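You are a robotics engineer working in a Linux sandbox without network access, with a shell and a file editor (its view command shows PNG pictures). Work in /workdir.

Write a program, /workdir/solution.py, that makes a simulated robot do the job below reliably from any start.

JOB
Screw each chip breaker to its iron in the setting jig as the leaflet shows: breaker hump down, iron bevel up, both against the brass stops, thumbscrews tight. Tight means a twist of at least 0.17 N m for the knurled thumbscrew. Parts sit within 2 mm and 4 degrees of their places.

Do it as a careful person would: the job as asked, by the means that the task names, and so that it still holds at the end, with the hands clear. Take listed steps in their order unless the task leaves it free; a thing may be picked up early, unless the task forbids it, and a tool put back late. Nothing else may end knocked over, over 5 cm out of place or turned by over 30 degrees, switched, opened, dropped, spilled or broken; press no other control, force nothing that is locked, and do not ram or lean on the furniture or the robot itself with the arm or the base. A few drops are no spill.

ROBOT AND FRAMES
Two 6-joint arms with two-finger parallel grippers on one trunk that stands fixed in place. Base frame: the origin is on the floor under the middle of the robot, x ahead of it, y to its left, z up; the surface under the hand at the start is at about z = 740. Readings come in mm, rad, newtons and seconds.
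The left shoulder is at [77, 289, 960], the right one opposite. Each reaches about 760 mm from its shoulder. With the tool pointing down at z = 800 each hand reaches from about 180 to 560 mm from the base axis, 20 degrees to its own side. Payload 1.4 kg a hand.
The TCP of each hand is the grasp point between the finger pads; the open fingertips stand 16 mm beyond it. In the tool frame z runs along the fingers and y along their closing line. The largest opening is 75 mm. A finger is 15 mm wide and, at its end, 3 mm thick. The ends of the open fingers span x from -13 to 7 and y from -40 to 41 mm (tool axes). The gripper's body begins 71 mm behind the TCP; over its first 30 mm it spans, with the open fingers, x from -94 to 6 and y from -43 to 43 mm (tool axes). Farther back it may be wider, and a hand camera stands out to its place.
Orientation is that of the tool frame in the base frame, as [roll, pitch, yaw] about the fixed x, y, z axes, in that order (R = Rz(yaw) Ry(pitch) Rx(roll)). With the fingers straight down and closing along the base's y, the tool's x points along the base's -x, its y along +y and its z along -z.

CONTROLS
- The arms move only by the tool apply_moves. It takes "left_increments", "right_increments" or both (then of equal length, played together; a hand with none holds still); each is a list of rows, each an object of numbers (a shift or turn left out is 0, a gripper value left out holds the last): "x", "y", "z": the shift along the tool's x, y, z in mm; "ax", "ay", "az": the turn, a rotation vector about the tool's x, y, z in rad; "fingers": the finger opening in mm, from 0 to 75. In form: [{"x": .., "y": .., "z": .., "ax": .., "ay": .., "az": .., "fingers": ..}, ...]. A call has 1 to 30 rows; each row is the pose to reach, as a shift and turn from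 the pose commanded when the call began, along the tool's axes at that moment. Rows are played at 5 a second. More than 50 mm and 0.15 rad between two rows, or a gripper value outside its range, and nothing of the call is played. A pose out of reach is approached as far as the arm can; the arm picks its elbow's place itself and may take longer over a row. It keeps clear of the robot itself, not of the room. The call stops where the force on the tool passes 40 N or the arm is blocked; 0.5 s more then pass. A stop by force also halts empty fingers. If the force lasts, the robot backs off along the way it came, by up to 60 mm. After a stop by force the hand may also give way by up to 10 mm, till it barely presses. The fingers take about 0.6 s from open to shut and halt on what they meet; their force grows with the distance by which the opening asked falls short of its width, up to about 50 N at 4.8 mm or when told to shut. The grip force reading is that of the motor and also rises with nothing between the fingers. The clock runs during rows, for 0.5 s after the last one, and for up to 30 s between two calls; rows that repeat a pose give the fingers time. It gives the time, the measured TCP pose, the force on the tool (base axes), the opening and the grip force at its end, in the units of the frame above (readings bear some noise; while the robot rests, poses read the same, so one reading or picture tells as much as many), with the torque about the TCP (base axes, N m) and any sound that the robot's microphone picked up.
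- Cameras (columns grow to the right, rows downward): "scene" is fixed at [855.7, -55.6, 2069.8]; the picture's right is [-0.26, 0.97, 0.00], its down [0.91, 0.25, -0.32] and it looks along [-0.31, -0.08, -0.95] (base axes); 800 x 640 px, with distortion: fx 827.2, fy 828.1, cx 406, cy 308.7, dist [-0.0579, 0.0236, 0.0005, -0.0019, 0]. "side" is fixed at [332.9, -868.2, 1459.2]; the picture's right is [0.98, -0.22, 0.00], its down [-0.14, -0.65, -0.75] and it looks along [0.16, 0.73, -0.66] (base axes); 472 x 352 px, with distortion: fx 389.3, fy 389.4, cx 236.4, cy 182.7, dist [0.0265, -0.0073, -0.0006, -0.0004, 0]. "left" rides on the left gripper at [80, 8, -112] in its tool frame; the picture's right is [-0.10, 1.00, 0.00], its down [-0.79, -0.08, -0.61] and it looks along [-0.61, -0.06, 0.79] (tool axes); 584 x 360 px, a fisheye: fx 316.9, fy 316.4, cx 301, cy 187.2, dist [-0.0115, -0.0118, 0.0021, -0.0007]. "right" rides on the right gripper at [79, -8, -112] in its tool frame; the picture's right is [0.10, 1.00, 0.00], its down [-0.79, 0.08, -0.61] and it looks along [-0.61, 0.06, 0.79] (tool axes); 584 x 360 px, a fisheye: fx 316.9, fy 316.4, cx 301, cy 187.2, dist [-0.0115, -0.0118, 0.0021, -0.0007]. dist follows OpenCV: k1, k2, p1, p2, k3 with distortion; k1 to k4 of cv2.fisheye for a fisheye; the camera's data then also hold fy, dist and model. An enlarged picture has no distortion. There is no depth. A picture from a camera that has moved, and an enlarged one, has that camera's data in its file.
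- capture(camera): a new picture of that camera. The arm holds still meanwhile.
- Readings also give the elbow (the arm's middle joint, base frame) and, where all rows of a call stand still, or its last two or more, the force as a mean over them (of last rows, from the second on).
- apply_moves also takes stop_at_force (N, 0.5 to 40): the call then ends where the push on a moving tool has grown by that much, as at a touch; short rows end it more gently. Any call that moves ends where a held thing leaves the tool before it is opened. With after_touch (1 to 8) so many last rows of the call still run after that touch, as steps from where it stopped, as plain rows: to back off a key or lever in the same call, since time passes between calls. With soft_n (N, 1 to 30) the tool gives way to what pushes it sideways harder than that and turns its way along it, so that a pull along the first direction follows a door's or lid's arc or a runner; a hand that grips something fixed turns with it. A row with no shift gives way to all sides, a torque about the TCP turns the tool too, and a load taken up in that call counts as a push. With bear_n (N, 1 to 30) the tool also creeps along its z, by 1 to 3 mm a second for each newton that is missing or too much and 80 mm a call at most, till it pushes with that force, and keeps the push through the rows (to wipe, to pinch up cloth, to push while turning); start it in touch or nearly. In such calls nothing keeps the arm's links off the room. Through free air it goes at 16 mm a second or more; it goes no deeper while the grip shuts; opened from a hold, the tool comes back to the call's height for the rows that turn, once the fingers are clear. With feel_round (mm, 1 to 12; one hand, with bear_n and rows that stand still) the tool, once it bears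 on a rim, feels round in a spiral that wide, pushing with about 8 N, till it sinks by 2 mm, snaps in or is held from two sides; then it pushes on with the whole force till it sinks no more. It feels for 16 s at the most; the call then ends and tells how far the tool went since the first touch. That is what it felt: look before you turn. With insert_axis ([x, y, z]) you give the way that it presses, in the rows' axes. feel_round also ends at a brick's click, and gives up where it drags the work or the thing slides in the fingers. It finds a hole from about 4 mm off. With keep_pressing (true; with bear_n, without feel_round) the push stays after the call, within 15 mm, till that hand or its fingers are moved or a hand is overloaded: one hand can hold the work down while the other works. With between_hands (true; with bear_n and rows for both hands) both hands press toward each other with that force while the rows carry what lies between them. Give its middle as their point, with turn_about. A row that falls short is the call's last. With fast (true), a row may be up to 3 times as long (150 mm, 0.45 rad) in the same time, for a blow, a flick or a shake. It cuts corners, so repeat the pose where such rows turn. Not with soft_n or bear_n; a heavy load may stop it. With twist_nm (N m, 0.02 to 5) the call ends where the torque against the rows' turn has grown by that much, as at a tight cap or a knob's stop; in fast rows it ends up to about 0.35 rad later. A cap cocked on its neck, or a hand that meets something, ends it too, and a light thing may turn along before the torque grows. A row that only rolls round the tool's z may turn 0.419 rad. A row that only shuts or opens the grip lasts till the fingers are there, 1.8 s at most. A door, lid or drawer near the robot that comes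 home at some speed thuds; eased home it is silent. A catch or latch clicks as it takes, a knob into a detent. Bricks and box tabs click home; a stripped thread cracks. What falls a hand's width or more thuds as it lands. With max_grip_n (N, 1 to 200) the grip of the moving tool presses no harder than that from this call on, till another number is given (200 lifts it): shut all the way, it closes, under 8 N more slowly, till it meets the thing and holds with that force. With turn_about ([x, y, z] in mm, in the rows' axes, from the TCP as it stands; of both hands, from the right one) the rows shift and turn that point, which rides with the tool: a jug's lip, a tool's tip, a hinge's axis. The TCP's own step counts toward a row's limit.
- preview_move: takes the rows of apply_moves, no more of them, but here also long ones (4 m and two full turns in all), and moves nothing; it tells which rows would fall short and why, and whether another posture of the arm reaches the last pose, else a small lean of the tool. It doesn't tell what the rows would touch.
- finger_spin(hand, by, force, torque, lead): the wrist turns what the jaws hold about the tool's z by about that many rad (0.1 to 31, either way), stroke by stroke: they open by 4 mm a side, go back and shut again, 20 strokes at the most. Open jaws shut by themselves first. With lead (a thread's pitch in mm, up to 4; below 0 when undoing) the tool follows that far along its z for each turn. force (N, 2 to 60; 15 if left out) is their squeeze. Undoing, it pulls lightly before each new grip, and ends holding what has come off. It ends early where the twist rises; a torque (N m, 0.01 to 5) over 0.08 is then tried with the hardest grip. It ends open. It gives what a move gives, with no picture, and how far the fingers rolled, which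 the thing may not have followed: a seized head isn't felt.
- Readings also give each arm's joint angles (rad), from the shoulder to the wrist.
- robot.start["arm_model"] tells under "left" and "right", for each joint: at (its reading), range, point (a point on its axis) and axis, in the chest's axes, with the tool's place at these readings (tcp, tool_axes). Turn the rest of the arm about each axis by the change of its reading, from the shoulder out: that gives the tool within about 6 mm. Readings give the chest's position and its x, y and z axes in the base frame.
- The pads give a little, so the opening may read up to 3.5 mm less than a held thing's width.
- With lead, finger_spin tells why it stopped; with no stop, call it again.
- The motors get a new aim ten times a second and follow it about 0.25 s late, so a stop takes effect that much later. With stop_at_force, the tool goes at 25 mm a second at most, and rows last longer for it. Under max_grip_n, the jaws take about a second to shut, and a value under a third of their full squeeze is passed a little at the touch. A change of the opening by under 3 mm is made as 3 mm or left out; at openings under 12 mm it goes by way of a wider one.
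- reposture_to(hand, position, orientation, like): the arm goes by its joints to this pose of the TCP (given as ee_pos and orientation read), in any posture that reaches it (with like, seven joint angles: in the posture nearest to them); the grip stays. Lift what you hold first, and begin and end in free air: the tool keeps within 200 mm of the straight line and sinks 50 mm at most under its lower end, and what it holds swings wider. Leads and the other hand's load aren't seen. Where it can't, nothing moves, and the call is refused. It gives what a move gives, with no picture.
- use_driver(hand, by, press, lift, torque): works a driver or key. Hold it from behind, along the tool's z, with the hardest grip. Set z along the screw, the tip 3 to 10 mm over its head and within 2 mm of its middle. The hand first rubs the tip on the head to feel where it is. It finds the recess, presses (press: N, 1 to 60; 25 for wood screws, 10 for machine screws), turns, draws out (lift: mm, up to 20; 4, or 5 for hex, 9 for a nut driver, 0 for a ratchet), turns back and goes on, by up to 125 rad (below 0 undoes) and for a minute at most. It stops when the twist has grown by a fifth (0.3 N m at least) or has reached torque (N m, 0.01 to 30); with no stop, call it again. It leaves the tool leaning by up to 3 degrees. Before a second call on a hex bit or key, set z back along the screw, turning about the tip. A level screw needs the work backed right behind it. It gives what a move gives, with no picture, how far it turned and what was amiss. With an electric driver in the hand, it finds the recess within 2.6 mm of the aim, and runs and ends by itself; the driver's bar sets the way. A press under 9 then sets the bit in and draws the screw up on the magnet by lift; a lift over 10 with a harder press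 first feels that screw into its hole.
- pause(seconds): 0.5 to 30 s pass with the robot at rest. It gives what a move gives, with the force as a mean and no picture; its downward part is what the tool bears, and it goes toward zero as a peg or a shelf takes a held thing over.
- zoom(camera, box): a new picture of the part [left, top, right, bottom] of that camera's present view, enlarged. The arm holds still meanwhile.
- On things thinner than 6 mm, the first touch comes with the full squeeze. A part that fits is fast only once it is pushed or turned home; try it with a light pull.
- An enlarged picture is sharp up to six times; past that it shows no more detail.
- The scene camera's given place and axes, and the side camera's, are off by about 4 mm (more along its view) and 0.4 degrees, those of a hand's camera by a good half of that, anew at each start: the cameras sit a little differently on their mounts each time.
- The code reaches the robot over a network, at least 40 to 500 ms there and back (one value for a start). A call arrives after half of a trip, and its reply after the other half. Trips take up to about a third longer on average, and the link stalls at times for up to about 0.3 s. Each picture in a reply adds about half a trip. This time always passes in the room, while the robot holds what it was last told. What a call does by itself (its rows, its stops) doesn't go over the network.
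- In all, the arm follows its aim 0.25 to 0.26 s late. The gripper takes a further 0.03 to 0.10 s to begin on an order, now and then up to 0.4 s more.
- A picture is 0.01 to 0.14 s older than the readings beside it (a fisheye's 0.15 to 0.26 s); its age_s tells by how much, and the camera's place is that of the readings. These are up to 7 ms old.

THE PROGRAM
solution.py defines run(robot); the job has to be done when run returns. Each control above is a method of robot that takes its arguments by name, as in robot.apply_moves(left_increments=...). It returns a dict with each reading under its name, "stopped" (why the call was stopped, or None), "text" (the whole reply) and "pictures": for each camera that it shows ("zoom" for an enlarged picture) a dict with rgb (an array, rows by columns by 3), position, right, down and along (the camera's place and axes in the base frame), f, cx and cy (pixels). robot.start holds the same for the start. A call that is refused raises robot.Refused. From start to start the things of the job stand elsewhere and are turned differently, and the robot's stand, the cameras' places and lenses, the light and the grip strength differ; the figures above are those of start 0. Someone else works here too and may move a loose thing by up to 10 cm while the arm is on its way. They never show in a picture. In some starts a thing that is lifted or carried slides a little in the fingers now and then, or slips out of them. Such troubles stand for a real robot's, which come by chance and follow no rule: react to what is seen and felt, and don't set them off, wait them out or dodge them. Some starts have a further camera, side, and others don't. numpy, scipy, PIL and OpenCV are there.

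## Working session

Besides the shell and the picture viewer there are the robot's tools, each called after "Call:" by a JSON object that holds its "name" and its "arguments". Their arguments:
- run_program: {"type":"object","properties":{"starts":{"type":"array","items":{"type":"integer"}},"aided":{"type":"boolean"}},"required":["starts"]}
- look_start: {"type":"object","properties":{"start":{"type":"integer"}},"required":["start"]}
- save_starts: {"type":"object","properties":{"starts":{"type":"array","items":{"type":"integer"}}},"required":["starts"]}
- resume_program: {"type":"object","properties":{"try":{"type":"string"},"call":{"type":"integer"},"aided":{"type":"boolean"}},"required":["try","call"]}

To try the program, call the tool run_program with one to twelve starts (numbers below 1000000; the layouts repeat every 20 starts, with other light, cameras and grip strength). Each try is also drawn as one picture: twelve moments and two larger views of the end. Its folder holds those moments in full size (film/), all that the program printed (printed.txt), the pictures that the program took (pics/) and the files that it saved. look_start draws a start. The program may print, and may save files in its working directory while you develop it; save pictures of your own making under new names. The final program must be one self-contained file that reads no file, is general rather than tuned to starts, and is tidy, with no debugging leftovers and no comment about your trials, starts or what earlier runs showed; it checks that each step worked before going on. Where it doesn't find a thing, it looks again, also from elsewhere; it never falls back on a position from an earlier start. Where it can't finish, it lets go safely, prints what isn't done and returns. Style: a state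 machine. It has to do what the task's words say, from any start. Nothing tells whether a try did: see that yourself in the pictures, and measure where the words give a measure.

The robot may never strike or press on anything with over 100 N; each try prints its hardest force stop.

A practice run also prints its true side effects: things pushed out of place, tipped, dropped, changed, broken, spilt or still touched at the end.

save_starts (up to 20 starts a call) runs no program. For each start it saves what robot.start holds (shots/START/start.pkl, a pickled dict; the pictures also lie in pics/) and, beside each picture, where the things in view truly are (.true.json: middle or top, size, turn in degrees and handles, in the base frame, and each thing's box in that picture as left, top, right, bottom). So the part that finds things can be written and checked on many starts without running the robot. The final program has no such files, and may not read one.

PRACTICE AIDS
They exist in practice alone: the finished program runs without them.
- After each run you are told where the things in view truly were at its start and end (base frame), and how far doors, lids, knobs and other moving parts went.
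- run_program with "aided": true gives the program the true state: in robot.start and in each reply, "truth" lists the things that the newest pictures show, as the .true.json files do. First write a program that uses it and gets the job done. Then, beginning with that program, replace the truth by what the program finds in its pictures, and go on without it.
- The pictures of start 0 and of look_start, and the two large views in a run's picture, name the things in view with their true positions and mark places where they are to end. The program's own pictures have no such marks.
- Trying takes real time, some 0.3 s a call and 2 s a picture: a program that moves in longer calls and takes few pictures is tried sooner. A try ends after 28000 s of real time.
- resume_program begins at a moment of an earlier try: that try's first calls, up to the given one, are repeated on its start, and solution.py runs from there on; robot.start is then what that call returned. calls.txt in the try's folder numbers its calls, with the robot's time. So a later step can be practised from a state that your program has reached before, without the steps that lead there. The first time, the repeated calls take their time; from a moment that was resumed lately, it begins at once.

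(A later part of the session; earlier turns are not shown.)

View /workdir/v/a.png

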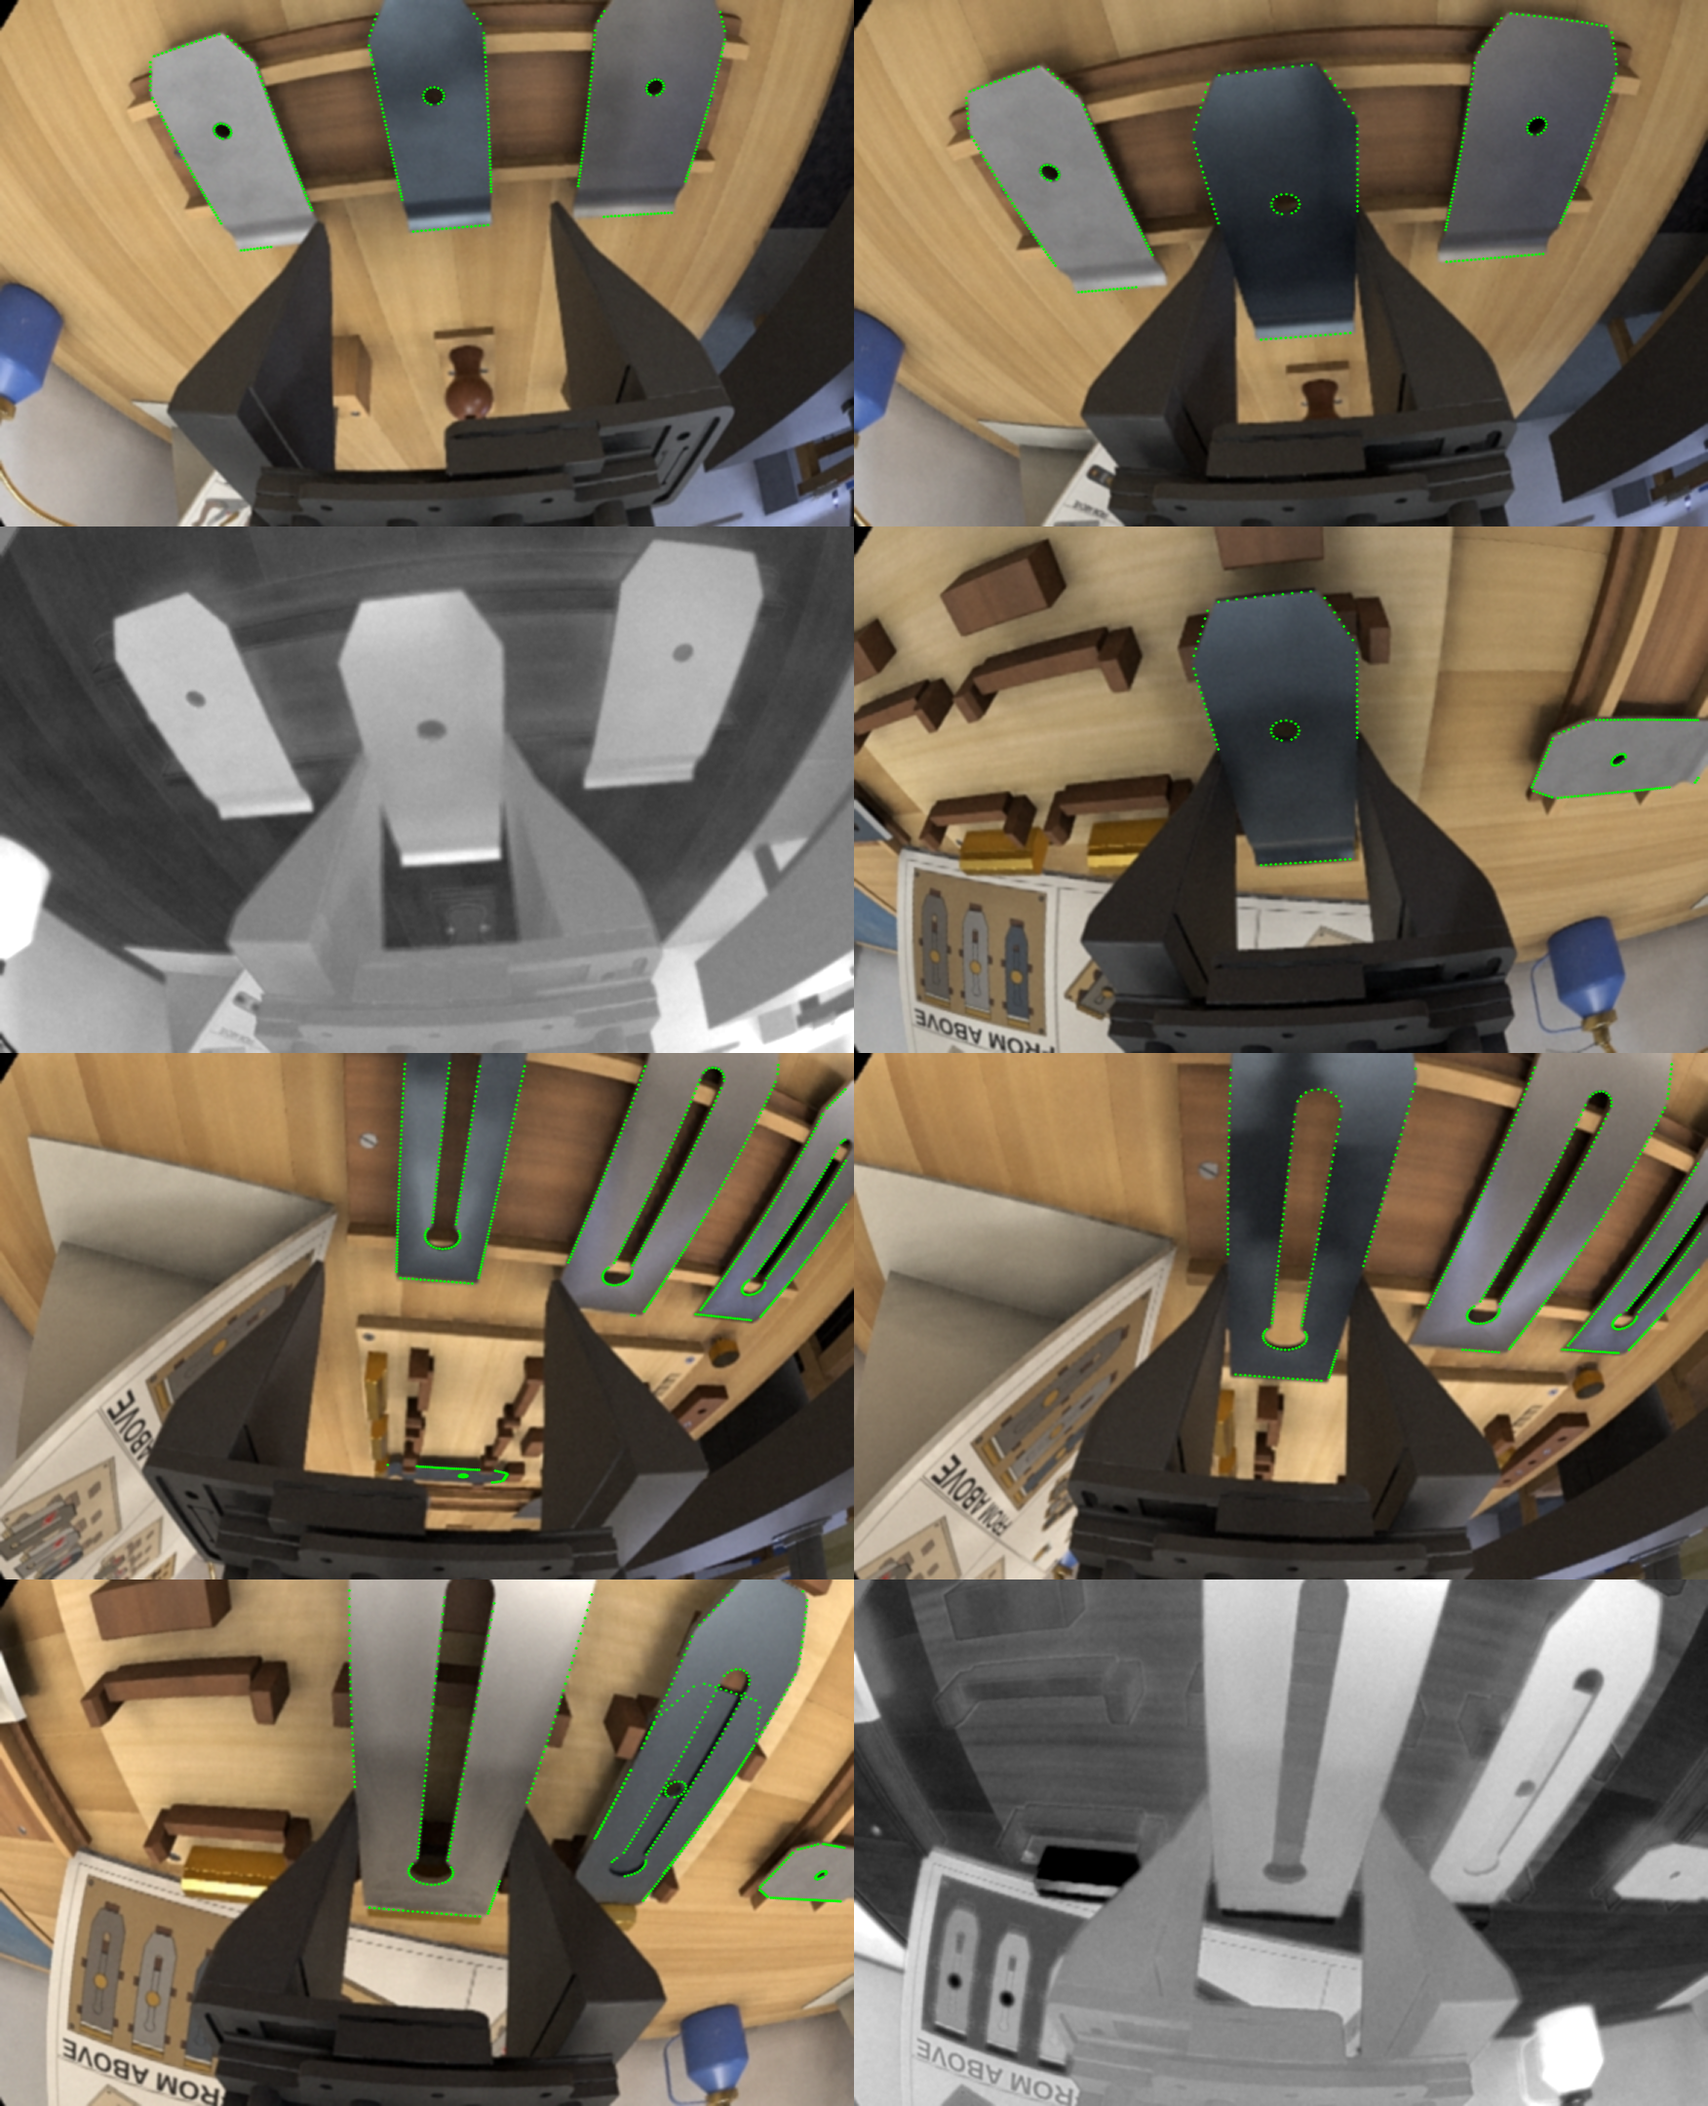

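```bash
cd /workdir; ls; ls src dev runs; wc -l src/* dev/*.py; cat src/a_geometry.py
```

```text
dev
pics
runs
shots
solution.py
src
start0
v
dev:
V0.pkl
__pycache__
ba.pkl
ba0.py
ba1.py
ba2.pkl
ba2.py
ba3.pkl
ba3.py
base.py
em.py
exp.py
geo.py
geo2.py
kin.py
lib.py
mont.py
o1.py
rec.py
reg.pkl
t1.py
t2.py
t3.py

runs:
002_start0
003_start7
004_start0
005_start0
006_start0
007_start1
007_start17
007_start3
008_start3
009_start3
010_start3
011_start3
012_start3
013_start3
014_start3
015_start3
016_start3
017_start3

src:
a_geometry.py
b_vision.py
c_things.py
d_arm.py
  232 src/a_geometry.py
  261 src/b_vision.py
  128 src/c_things.py
  204 src/d_arm.py
   22 dev/ba0.py
   75 dev/ba1.py
   23 dev/ba2.py
   40 dev/ba3.py
  100 dev/base.py
   18 dev/em.py
   35 dev/exp.py
  133 dev/geo.py
   88 dev/geo2.py
   36 dev/kin.py
   42 dev/lib.py
   13 dev/mont.py
   18 dev/o1.py
   25 dev/rec.py
    6 dev/t1.py
    9 dev/t2.py
   12 dev/t3.py
 1520 total
"""Screws each chip breaker to its plane iron in the setting jig.

Lengths are in mm and angles in rad. The work is planned in the station's frame: its origin
lies on the table under the middle bay's brass stop, x runs along the bays toward the stops
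and z up. The arms' readings are some degrees off, so every hand picture is matched to a model
of the jig and racks, and a filter learns from that where each hand truly is.
"""
from collections import namedtuple
from functools import cached_property
from itertools import product

import cv2
import numpy as np
from scipy.spatial.transform import Rotation

DEG = np.pi / 180
X, Y, Z = np.eye(3)
TABLE_HEIGHT = 740.0


class Trouble(Exception):
    """A step didn't work out as it was meant to."""


# ---------------------------------------------------------------------------------- poses

def turn(vector):
    vector = np.asarray(vector, float)
    return Rotation.from_rotvec(vector.reshape(-1, 3)).as_matrix().reshape(vector.shape + (3,))


def turn_about(axis, angle):
    return turn(np.multiply.outer(angle, axis))


def turn_vector(rotation):
    return Rotation.from_matrix(rotation).as_rotvec()


def pose(rotation=np.eye(3), position=(0, 0, 0)):
    rotation, position = np.asarray(rotation), np.asarray(position)
    result = np.zeros(np.broadcast_shapes(rotation.shape[:-2], position.shape[:-1]) + (4, 4))
    result[..., :3, :3], result[..., :3, 3], result[..., 3, 3] = rotation, position, 1
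    return result


def shift(x=0.0, y=0.0, z=0.0):
    return pose(position=(x, y, z))


def inverse(place):
    return np.linalg.inv(place)


def carry(place, points):
    """Points of a body's own frame, in the frame that its place is given in."""
    points = np.asarray(points, float)
    if place.ndim == 2:
        return points @ place[:3, :3].T + place[:3, 3]
    return points @ place[:, :3, :3].transpose(0, 2, 1) + place[:, None, :3, 3]


def moved(place, change):
    """The place shifted by change[:3] and turned about itself by change[3:], in outer axes."""
    return pose(turn(change[..., 3:]) @ place[..., :3, :3], place[..., :3, 3] + change[..., :3])


def change_between(first, second):
    return np.r_[second[:3, 3] - first[:3, 3], turn_vector(second[:3, :3] @ first[:3, :3].T)]


def apart(first, second):
    """The distance and the angle between two places."""
    change = change_between(first, second)
    return np.linalg.norm(change[:3]), np.linalg.norm(change[3:])


def unit(vectors):
    return vectors / (np.linalg.norm(vectors, axis=-1, keepdims=True) + 1e-12)


def dot(first, second):
    return (first * second).sum(-1)


def hand_axes(yaw=0.0, lean=0.0, cant=0.0):
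    """Tool axes with the fingers down: at yaw 0 the camera is on the -x side of them.

    Lean points the fingers away from the camera's side, cant along their closing line.
    """
    return (turn_about(Z, yaw) @ np.diag([-1.0, 1.0, -1.0]) @ turn_about(Y, -np.asarray(lean))
            @ turn_about(X, cant))


# --------------------------------------------------------------------------------- solids

TABLE, PALE, DARK, BRASS, RAIL, OTHER = range(6)
Prism = namedtuple("Prism", "corners planes edges stuff")
Edges = namedtuple("Edges", "points along rising")


def prism(outline, axis, low, high, stuff=OTHER):
    """A convex outline drawn out along an axis."""
    outline = np.array(outline, float)
    n = len(outline)
    corners = np.concatenate([np.insert(outline, axis, end, 1) for end in (low, high)])
    faces = [(0, 1, 2), (n, n + 1, n + 2)] + [(i, (i + 1) % n, i + n) for i in range(n)]
    planes = []
    for a, b, c in corners[np.array(faces)]:
        normal = unit(np.cross(b - a, c - a))
        normal *= np.sign(normal @ (a - corners.mean(0)))
        planes.append(np.r_[normal, normal @ a])
    edges = []
    for i in range(n):
        j = (i + 1) % n
        edges += [(i, j, 0, 2 + i), (i + n, j + n, 1, 2 + i), (j, j + n, 2 + i, 2 + j)]
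    return Prism(corners, np.array(planes), edges, stuff)


def box(x0, x1, y0, y1, z0, z1, stuff=OTHER):
    return prism([(x0, y0), (x1, y0), (x1, y1), (x0, y1)], 2, z0, z1, stuff)


def spaced(start, end, step, margin=0.75):
    """Points along a line, leaving its two ends out."""
    length = np.linalg.norm(end - start)
    count = max(1, int((length - 2 * margin) / step))
    run = margin + (np.arange(count) + 0.5) / count * (length - 2 * margin)
    return start + np.outer(run / length, end - start)


class Body:
    """Some convex prisms that make up one rigid thing."""

    def __init__(self, prisms):
        self.prisms = prisms
        most = max(len(each.planes) for each in prisms)
        self.planes = np.tile(np.float32([0, 0, 0, 1e6]), (most, len(prisms), 1))
        for index, each in enumerate(prisms):
            self.planes[:len(each.planes), index] = each.planes
        self.stuff = np.array([each.stuff for each in prisms] + [TABLE])

    def hit(self, origin, rays):
        """How many ray lengths away each ray first meets a prism, and which one (-1: none)."""
        rays = np.float32(rays)
        enter = np.zeros((len(rays), len(self.prisms)), np.float32)
        leave = enter + np.inf
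        for planes in self.planes:
            rate = rays @ planes[:, :3].T + np.float32(1e-9)
            when = np.float32(planes[:, 3] - planes[:, :3] @ origin) / rate
            enter = np.where(rate < 0, np.maximum(enter, when), enter)
            leave = np.where(rate > 0, np.minimum(leave, when), leave)
        enter[enter >= leave] = np.inf
        distance = enter.min(1)
        return distance, np.where(np.isfinite(distance), enter.argmin(1), -1)

    def room(self, points):
        """A lower bound of each point's distance from the body."""
        flat = np.float32(points).reshape(-1, 3)
        outside = np.full((len(flat), len(self.prisms)), -np.inf, np.float32)
        for planes in self.planes:
            outside = np.maximum(outside, flat @ planes[:, :3].T - planes[:, 3])
        return outside.min(1).reshape(np.shape(points)[:-1])

    def edge_points(self, step):
        """Points on all edges, with direction, both faces' normals and their prism's number."""
        rows = []
        for index, each in enumerate(self.prisms):
            for i, j, a, b in each.edges:
                start, end = each.corners[i], each.corners[j]
                rest = np.r_[unit(end - start), each.planes[a, :3], each.planes[b, :3], index]
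                rows += [np.r_[point, rest] for point in spaced(start, end, step)]
        rows = np.array(rows)
        return (*np.split(rows[:, :12], 4, 1), rows[:, 12].astype(int))


# -------------------------------------------------------------------------------- station

Bay = namedtuple("Bay", "name y width iron_length setback tail_post")
BAYS = (Bay("narrow", 80.0, 41.0, 160.0, 1.0, -159.6),
        Bay("medium", 0.0, 51.0, 172.0, 1.5, -171.3),
        Bay("wide", -88.0, 57.0, 182.0, 2.0, -180.9))
JIG_TOP, BAR_TOP, POST_TOP, RAIL_TOP, HOLDER_TOP = 11.9, 23.5, 34.1, 16.0, 13.75
HOLDER_HOLES = np.array([(-270.3, y, HOLDER_TOP) for y in (47.0, -5.0, -57.0)])


def bay_prisms(bay):
    y, half, tail = bay.y, bay.width / 2, bay.tail_post
    prisms = []
    for bar, post in ((-26.15, -20.2), (-98.2, -94.2)):
        prisms.append(box(bar - 3.9, bar + 3.9, y - half, y + half, JIG_TOP, BAR_TOP, DARK))
        for side in (1, -1):
            outline = ((0.55, JIG_TOP), (7.9, JIG_TOP), (7.9, POST_TOP), (3.45, POST_TOP),
                       (0.55, 27.3))
            prisms.append(prism([(y + side * (half + out), z) for out, z in outline], 0,
                                post - 5.9, post + 5.9, DARK))
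    prisms.append(box(-136.1, -118.9, y - half + 8.1, y + half - 8.1, JIG_TOP, 26.1, DARK))
    prisms.append(prism([(tail, JIG_TOP), (tail - 9.8, JIG_TOP), (tail - 9.8, POST_TOP),
                         (tail - 2.9, POST_TOP), (tail, 30.4)], 1, y - 11.9, y + 11.9, DARK))
    prisms.append(box(0, 12.5, y - half, y + half, JIG_TOP, 26.5, BRASS))
    prisms.append(prism([(bay.setback - 1, 26.5), (12.5, 26.5), (12.5, POST_TOP),
                         (bay.setback + 3.1, POST_TOP)], 1, y - half, y + half, BRASS))
    return prisms


def station_body():
    prisms = [box(-219.6, 22.2, -139.5, 129.3, 0, JIG_TOP, PALE),
              box(-286.2, -254.3, -80.0, 69.9, 0, HOLDER_TOP, DARK)]
    for bay in BAYS:
        prisms += bay_prisms(bay)
    for low, high, rails in ((193.1, 281.8, (205.0, 269.9)), (-321.1, -202.8, (-314.7, -214.9))):
        prisms.append(box(-250.2, 18.3, low, high, 0, 6.5, DARK))
        prisms += [box(-249.9, 19.2, y - 3.75, y + 3.75, 6.5, RAIL_TOP, RAIL) for y in rails]
    return Body(prisms)


STATION = station_body()
STATION_EDGES = STATION.edge_points(2.5)
LEAFLET = Body([prism([(25, 0), (260, 0), (260, 270), (120, 270)], 1, -340, 260)])


def hand_body(opening):
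    """A generous shell of the gripper, in tool axes: what it may hide from its camera."""
    prisms = [box(-110, 10, -60, 60, -140, -66), box(-110, 12, -110, 110, -140, -71)]
    inner = opening / 2 - 3
    for side in (1, -1):
        outline = ((0, 20), (9, 20), (18, -10), (45, -60), (45, -80), (0, -80))
        prisms.append(prism([(side * (inner + y), z) for y, z in outline], 0, -18, 11))
        prisms.append(prism([(11, 20), (-10, 20), (-55, -35), (-100, -55), (-100, -80), (11, -80)],
                            1, side * inner, side * (inner + 12)))
    return Body(prisms)
```

```bash
cd /workdir; cat src/b_vision.py
```

```text
# --------------------------------------------------------------------------------- vision

Fit = namedtuple("Fit", "change information matched share")
Sight = namedtuple("Sight", "view channel edges placing")


def camera_place(picture):
    axes = np.array([picture["right"], picture["down"], picture["along"]]).T
    return pose(Rotation.from_matrix(axes).as_matrix(), picture["position"])


def lens_pixels(lens, points):
    """Where points, given in the camera's axes, lie in its picture."""
    x, y, z = np.moveaxis(points, -1, 0)
    k = lens.get("dist")
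    if lens.get("model") == "fisheye":
        radius = np.hypot(x, y) + 1e-12
        angle = np.arctan2(radius, z)
        scale = angle * np.polyval([k[3], k[2], k[1], k[0], 1], angle ** 2) / radius
        x, y = x * scale, y * scale
    else:
        x, y = x / np.maximum(z, 1e-3), y / np.maximum(z, 1e-3)
        if k is not None:
            square = np.minimum(x * x + y * y, 1.0)
            scale = np.polyval([k[4], k[1], k[0], 1], square)
            x, y = (x * scale + 2 * k[2] * x * y + k[3] * (square + 2 * x * x),
                    y * scale + 2 * k[3] * x * y + k[2] * (square + 2 * y * y))
    return np.stack([lens["f"] * x + lens["cx"], lens.get("fy", lens["f"]) * y + lens["cy"]], -1)


def sample(image, pixels):
    pixels = np.float32(np.clip(pixels, -5e3, 5e3))
    return cv2.remap(image, pixels[..., 0], pixels[..., 1], cv2.INTER_LINEAR,
                     borderMode=cv2.BORDER_REPLICATE)


def blurred(image, sigma):
    return cv2.GaussianBlur(image, (0, 0), sigma)


class View:
    """A picture, its camera's place in the station's frame and the things that hide others."""

    def __init__(self, picture, place, hand=None, wood=None):
        self.lens, self.place, self.hand, self.wood = picture, place, hand, wood
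        self.rgb = blurred(np.float32(picture["rgb"]), 0.7)
        self.size = np.array(self.rgb.shape[1::-1])
        self.brightness = self.rgb.mean(2)
        self.blockers = []

    @cached_property
    def steel(self):
        """Above 0 on steel and below it on wood and brass."""
        return 1.5 * (self.rgb[..., 2] * self.wood[0] / self.wood[2] / 1.35 - self.rgb[..., 0])

    @cached_property
    def brass(self):
        """About 50 on brass, however it is lit, and about 0 or less on all else."""
        return 300 * np.log((self.rgb + 4) / (self.wood + 4)) @ np.float32([-0.6, 1, -0.4])

    def wood_colour(self):
        """The table's colour round the jig, as this camera gives it."""
        points = level_grid((-330, 20), (-200, 190), 0.5, 8.0).reshape(-1, 3)
        points = points[self.shows(points) & (STATION.room(points) > 4)]
        if len(points) < 20:
            raise Trouble("the table round the jig isn't in view")
        return np.median(sample(self.rgb, self.pixels(points)[None])[0], 0)

    def pixels(self, points):
        return lens_pixels(self.lens, carry(inverse(self.place), points))

    def frames(self, points, border=6):
        pixels = self.pixels(points)
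        return ((pixels > border) & (pixels < self.size - border)).all(-1)

    def clear(self, points, beyond=False):
        """Which points no hand or part hides; with beyond, none may lie behind them either."""
        eye = self.place[:3, 3]
        hand = [(self.hand[0], self.place @ self.hand[1])] if self.hand else []
        result = np.ones(len(points), bool)
        for body, place in self.blockers + hand:
            distance, _ = body.hit(carry(inverse(place), eye), (points - eye) @ place[:3, :3])
            result &= np.isinf(distance) if beyond else distance > 0.998
        return result

    def shows(self, points):
        eye = self.place[:3, 3]
        return (self.frames(points) & self.clear(points)
                & (STATION.hit(eye, points - eye)[0] > 0.998))

    def plan(self, image, grid):
        """The picture's values at a grid of points, as if seen from above."""
        return sample(image, self.pixels(grid))


def level_grid(x_range, y_range, height, step):
    x, y = np.meshgrid(np.arange(*x_range, step), np.arange(*y_range, step), indexing="ij")
    return np.stack([x, y, np.full(x.shape, height)], -1)


def station_edges(view):
    """The station's outlines where dark wood meets pale wood in this view."""
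    points, along, first, second, owner = STATION_EDGES
    eye = view.place[:3, 3]
    rays = points - eye
    keep = (((dot(first, rays) < 0) != (dot(second, rays) < 0)) & view.frames(points)
            & np.isin(STATION.stuff[owner], (DARK, RAIL)))
    points, along, rays, owner = points[keep], along[keep], rays[keep], owner[keep]
    outward = unit(np.cross(along, rays))
    outward *= np.sign(dot(outward, (first + second)[keep]))[:, None]
    distance = np.linalg.norm(rays, axis=1)
    aside = outward * distance[:, None] * 3 / view.lens["f"]
    reached, grazed = STATION.hit(eye, rays + outward * 0.05)
    behind = STATION.stuff[STATION.hit(eye, rays + aside)[1]]
    dark = STATION.stuff[owner] == DARK
    keep = ((reached > 1 - 0.6 / distance) & (STATION.hit(eye, rays - aside)[1] == owner)
            & (STATION.stuff[grazed] == behind)
            & np.where(dark, np.isin(behind, (TABLE, PALE, RAIL)), behind == DARK)
            & view.clear(points + aside, beyond=True) & view.clear(points - aside))
    return Edges(points[keep], along[keep], np.where(dark[:, None], outward, -outward)[keep])


def edge_pixels(sight, change):
    """The edge points in the picture, with the directions along and up each edge."""
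    place, lens, edges = sight.placing(change), sight.view.lens, sight.edges
    pixels = lens_pixels(lens, carry(place, edges.points))
    along = unit(lens_pixels(lens, carry(place, edges.points + 0.1 * edges.along)) - pixels)
    rising = lens_pixels(lens, carry(place, edges.points + 0.1 * edges.rising)) - pixels
    across = along[:, ::-1] * (-1, 1)
    return pixels, along, across * np.sign(dot(across, rising))[:, None]


def pixel_slopes(sight, change):
    """How each edge point moves in the picture with each of the six numbers of a change."""
    steps = np.diag([1e-2] * 3 + [1e-4] * 3)
    pixels = [lens_pixels(sight.view.lens, carry(sight.placing(change + step), sight.edges.points))
              for step in np.r_[np.zeros((1, 6)), steps]]
    return np.stack([(pixels[i + 1] - pixels[0]) / steps[i, i] for i in range(6)], -1)


def step_height(difference):
    """A plain channel's steps count with their sign, steps in colour by their size."""
    return difference if difference.ndim == 2 else np.linalg.norm(difference, axis=-1)


def edge_offsets(sight, change, reach):
    """For each edge point: how far off the picture's edge lies, its strength and direction."""
    pixels, along, across = edge_pixels(sight, change)
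    run = np.arange(-reach - 2, reach + 2.1, 0.5)
    line = pixels[:, None] + across[:, None] * run[:, None]
    profile = sum(sample(sight.channel, line + k * along[:, None]) for k in (-1, 0, 1)) / 3
    rise = step_height(np.roll(profile, -2, 1) - np.roll(profile, 2, 1))
    peaks = (rise >= np.roll(rise, 1, 1)) & (rise >= np.roll(rise, -1, 1)) & (abs(run) <= reach)
    best = np.where(peaks, rise * np.exp(-0.5 * (run / reach) ** 2), -1).argmax(1)
    best, rows = np.clip(best, 2, len(run) - 3), np.arange(len(pixels))
    before, top, after = (rise[rows, best + k] for k in (-2, 0, 2))
    offset = run[best] + np.clip((before - after) / (2 * (before - 2 * top + after) - 1e-9), -1, 1)
    return offset, np.where(peaks[rows, best], top, 0), across


def fit_edges(sights_at, spread, reaches, change=np.zeros(6)):
    """The likeliest change of a place, given its spread and the edges seen in some views."""
    stiffness, information, matched, share = np.linalg.inv(spread), np.zeros((6, 6)), 0, 0.0
    for reach in reaches:
        sights = [sight for sight in sights_at(change) if len(sight.edges.points) > 3]
        if not sights:
            return Fit(change, information * 0, 0, 0.0)
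        offsets, strengths, slopes = [], [], []
        for sight in sights:
            offset, strength, across = edge_offsets(sight, change, reach)
            offsets.append(offset)
            strengths.append(strength)
            slopes.append(np.einsum("ni,nij->nj", across, pixel_slopes(sight, change)))
        offsets, strengths, slopes = map(np.concatenate, (offsets, strengths, slopes))
        trust, step = np.clip((strengths - 3) / 6, 0, 1), np.zeros(6)
        for width in (reach, reach / 2, reach / 4, reach / 4):
            weight = trust / (1 + ((offsets - slopes @ step) / width) ** 2)
            information = slopes.T @ (slopes * weight[:, None])
            step = np.linalg.solve(information + stiffness,
                                   slopes.T @ (weight * offsets) - stiffness @ change)
        change = change + step
        matched = int(((abs(offsets - slopes @ step) < 0.8) & (strengths > 4)).sum())
        share = matched / len(offsets)
    return Fit(change, information, matched, share)


def likely_changes(sight, spread, count):
    """Some different changes, drawn from the spread, that lay the edges near the picture's."""
    few = np.linspace(0, len(sight.edges.points) - 1, 160).astype(int)
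    sight = sight._replace(edges=Edges(*(each[few] for each in sight.edges)))
    pixels, _, across = edge_pixels(sight, np.zeros(6))
    slopes = pixel_slopes(sight, np.zeros(6))
    root = np.linalg.cholesky(spread)
    sway = np.linalg.svd(np.einsum("ni,nij->nj", across, slopes) @ root)[1] / np.sqrt(len(few))
    tries = int(np.clip(np.prod(np.maximum(2.5 * sway, 1)), 50, 25000))
    changes = 1.2 * np.random.default_rng(0).normal(size=(tries, 6)) @ root.T
    soft = blurred(sight.channel, np.clip(sway[0] / 7, 1.5, 3.0))
    places = pixels + (changes @ slopes.reshape(-1, 6).T).reshape(tries, -1, 2)
    rise = step_height(sample(soft, places + 1.5 * across) - sample(soft, places - 1.5 * across))
    picked = []
    for index in np.argsort(-np.clip(rise, -20, 20).mean(1))[:200]:
        if all(np.abs(places[index] - places[other]).mean() > 3 for other in picked):
            picked.append(index)
    return changes[picked[:count]]


def search_edges(sights_at, spread, count=3):
    """Like fit_edges, for a place that may lie many pixels off."""
    sight = max(sights_at(np.zeros(6)), key=lambda each: len(each.edges.points))
    starts = [np.zeros(6)]
    if len(sight.edges.points) > 10:
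        starts += list(likely_changes(sight, spread, count))
    stiffness = np.linalg.inv(spread)
    best = max((fit_edges(sights_at, spread, (6, 4, 3), start) for start in starts),
               key=lambda fit: fit.matched - fit.change @ stiffness @ fit.change)
    return fit_edges(sights_at, spread, (3, 2), best.change)


def match_station(view, pivot, spread, count=3):
    """Corrects the view's place, about the pivot, by the station's edges in its picture."""
    mount = inverse(pivot) @ view.place

    def sights_at(change):
        view.place = moved(pivot, change) @ mount
        return [Sight(view, view.brightness, station_edges(view),
                      lambda each: inverse(moved(pivot, each) @ mount))]

    fit = search_edges(sights_at, spread, count) if count else fit_edges(sights_at, spread, (4, 3, 2))
    view.place = moved(pivot, fit.change) @ mount
    return fit


def station_pattern(step, half):
    """The station from above, about its middle: -1 for dark wood, 1 for the pale wood round it."""
    grid = level_grid((-half, half + 1), (-half, half + 1), 200.0, step) + STATION_MIDDLE * (1, 1, 0)
    eye = STATION_MIDDLE + 1e5 * Z
    stuff = STATION.stuff[STATION.hit(eye, grid.reshape(-1, 3) - eye)[1]].reshape(grid.shape[:2])
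    return np.float32(stuff != DARK) - blurred(np.float32(stuff != DARK), 10 / step)


STATION_MIDDLE = np.array([-130.0, -20.0, 18.0])


def station_guesses(picture, count=3):
    """The likeliest places of the station in the base frame, from a picture of the whole table."""
    step, half = 4.0, 340
    view = View(picture, camera_place(picture))
    grid = level_grid((-150, 1150), (-850, 850), TABLE_HEIGHT + STATION_MIDDLE[2], step)
    light = np.log(view.plan(blurred(view.brightness, 1.0), grid) + 10)
    detail = np.clip(light - blurred(light, 10 / step), -0.4, 0.4)
    pattern, found = station_pattern(step, half), []
    middle = len(pattern) // 2
    for degrees in range(-180, 180, 2):
        turned = cv2.warpAffine(pattern, cv2.getRotationMatrix2D((middle, middle), degrees, 1),
                                pattern.shape)
        _, score, _, (column, row) = cv2.minMaxLoc(cv2.matchTemplate(detail, turned, cv2.TM_CCORR))
        found.append((score, pose(turn_about(Z, degrees * DEG), grid[row + middle, column + middle])
                      @ pose(position=-STATION_MIDDLE)))
    return [place for _, place in sorted(found, key=lambda each: -each[0])[:count]]
```

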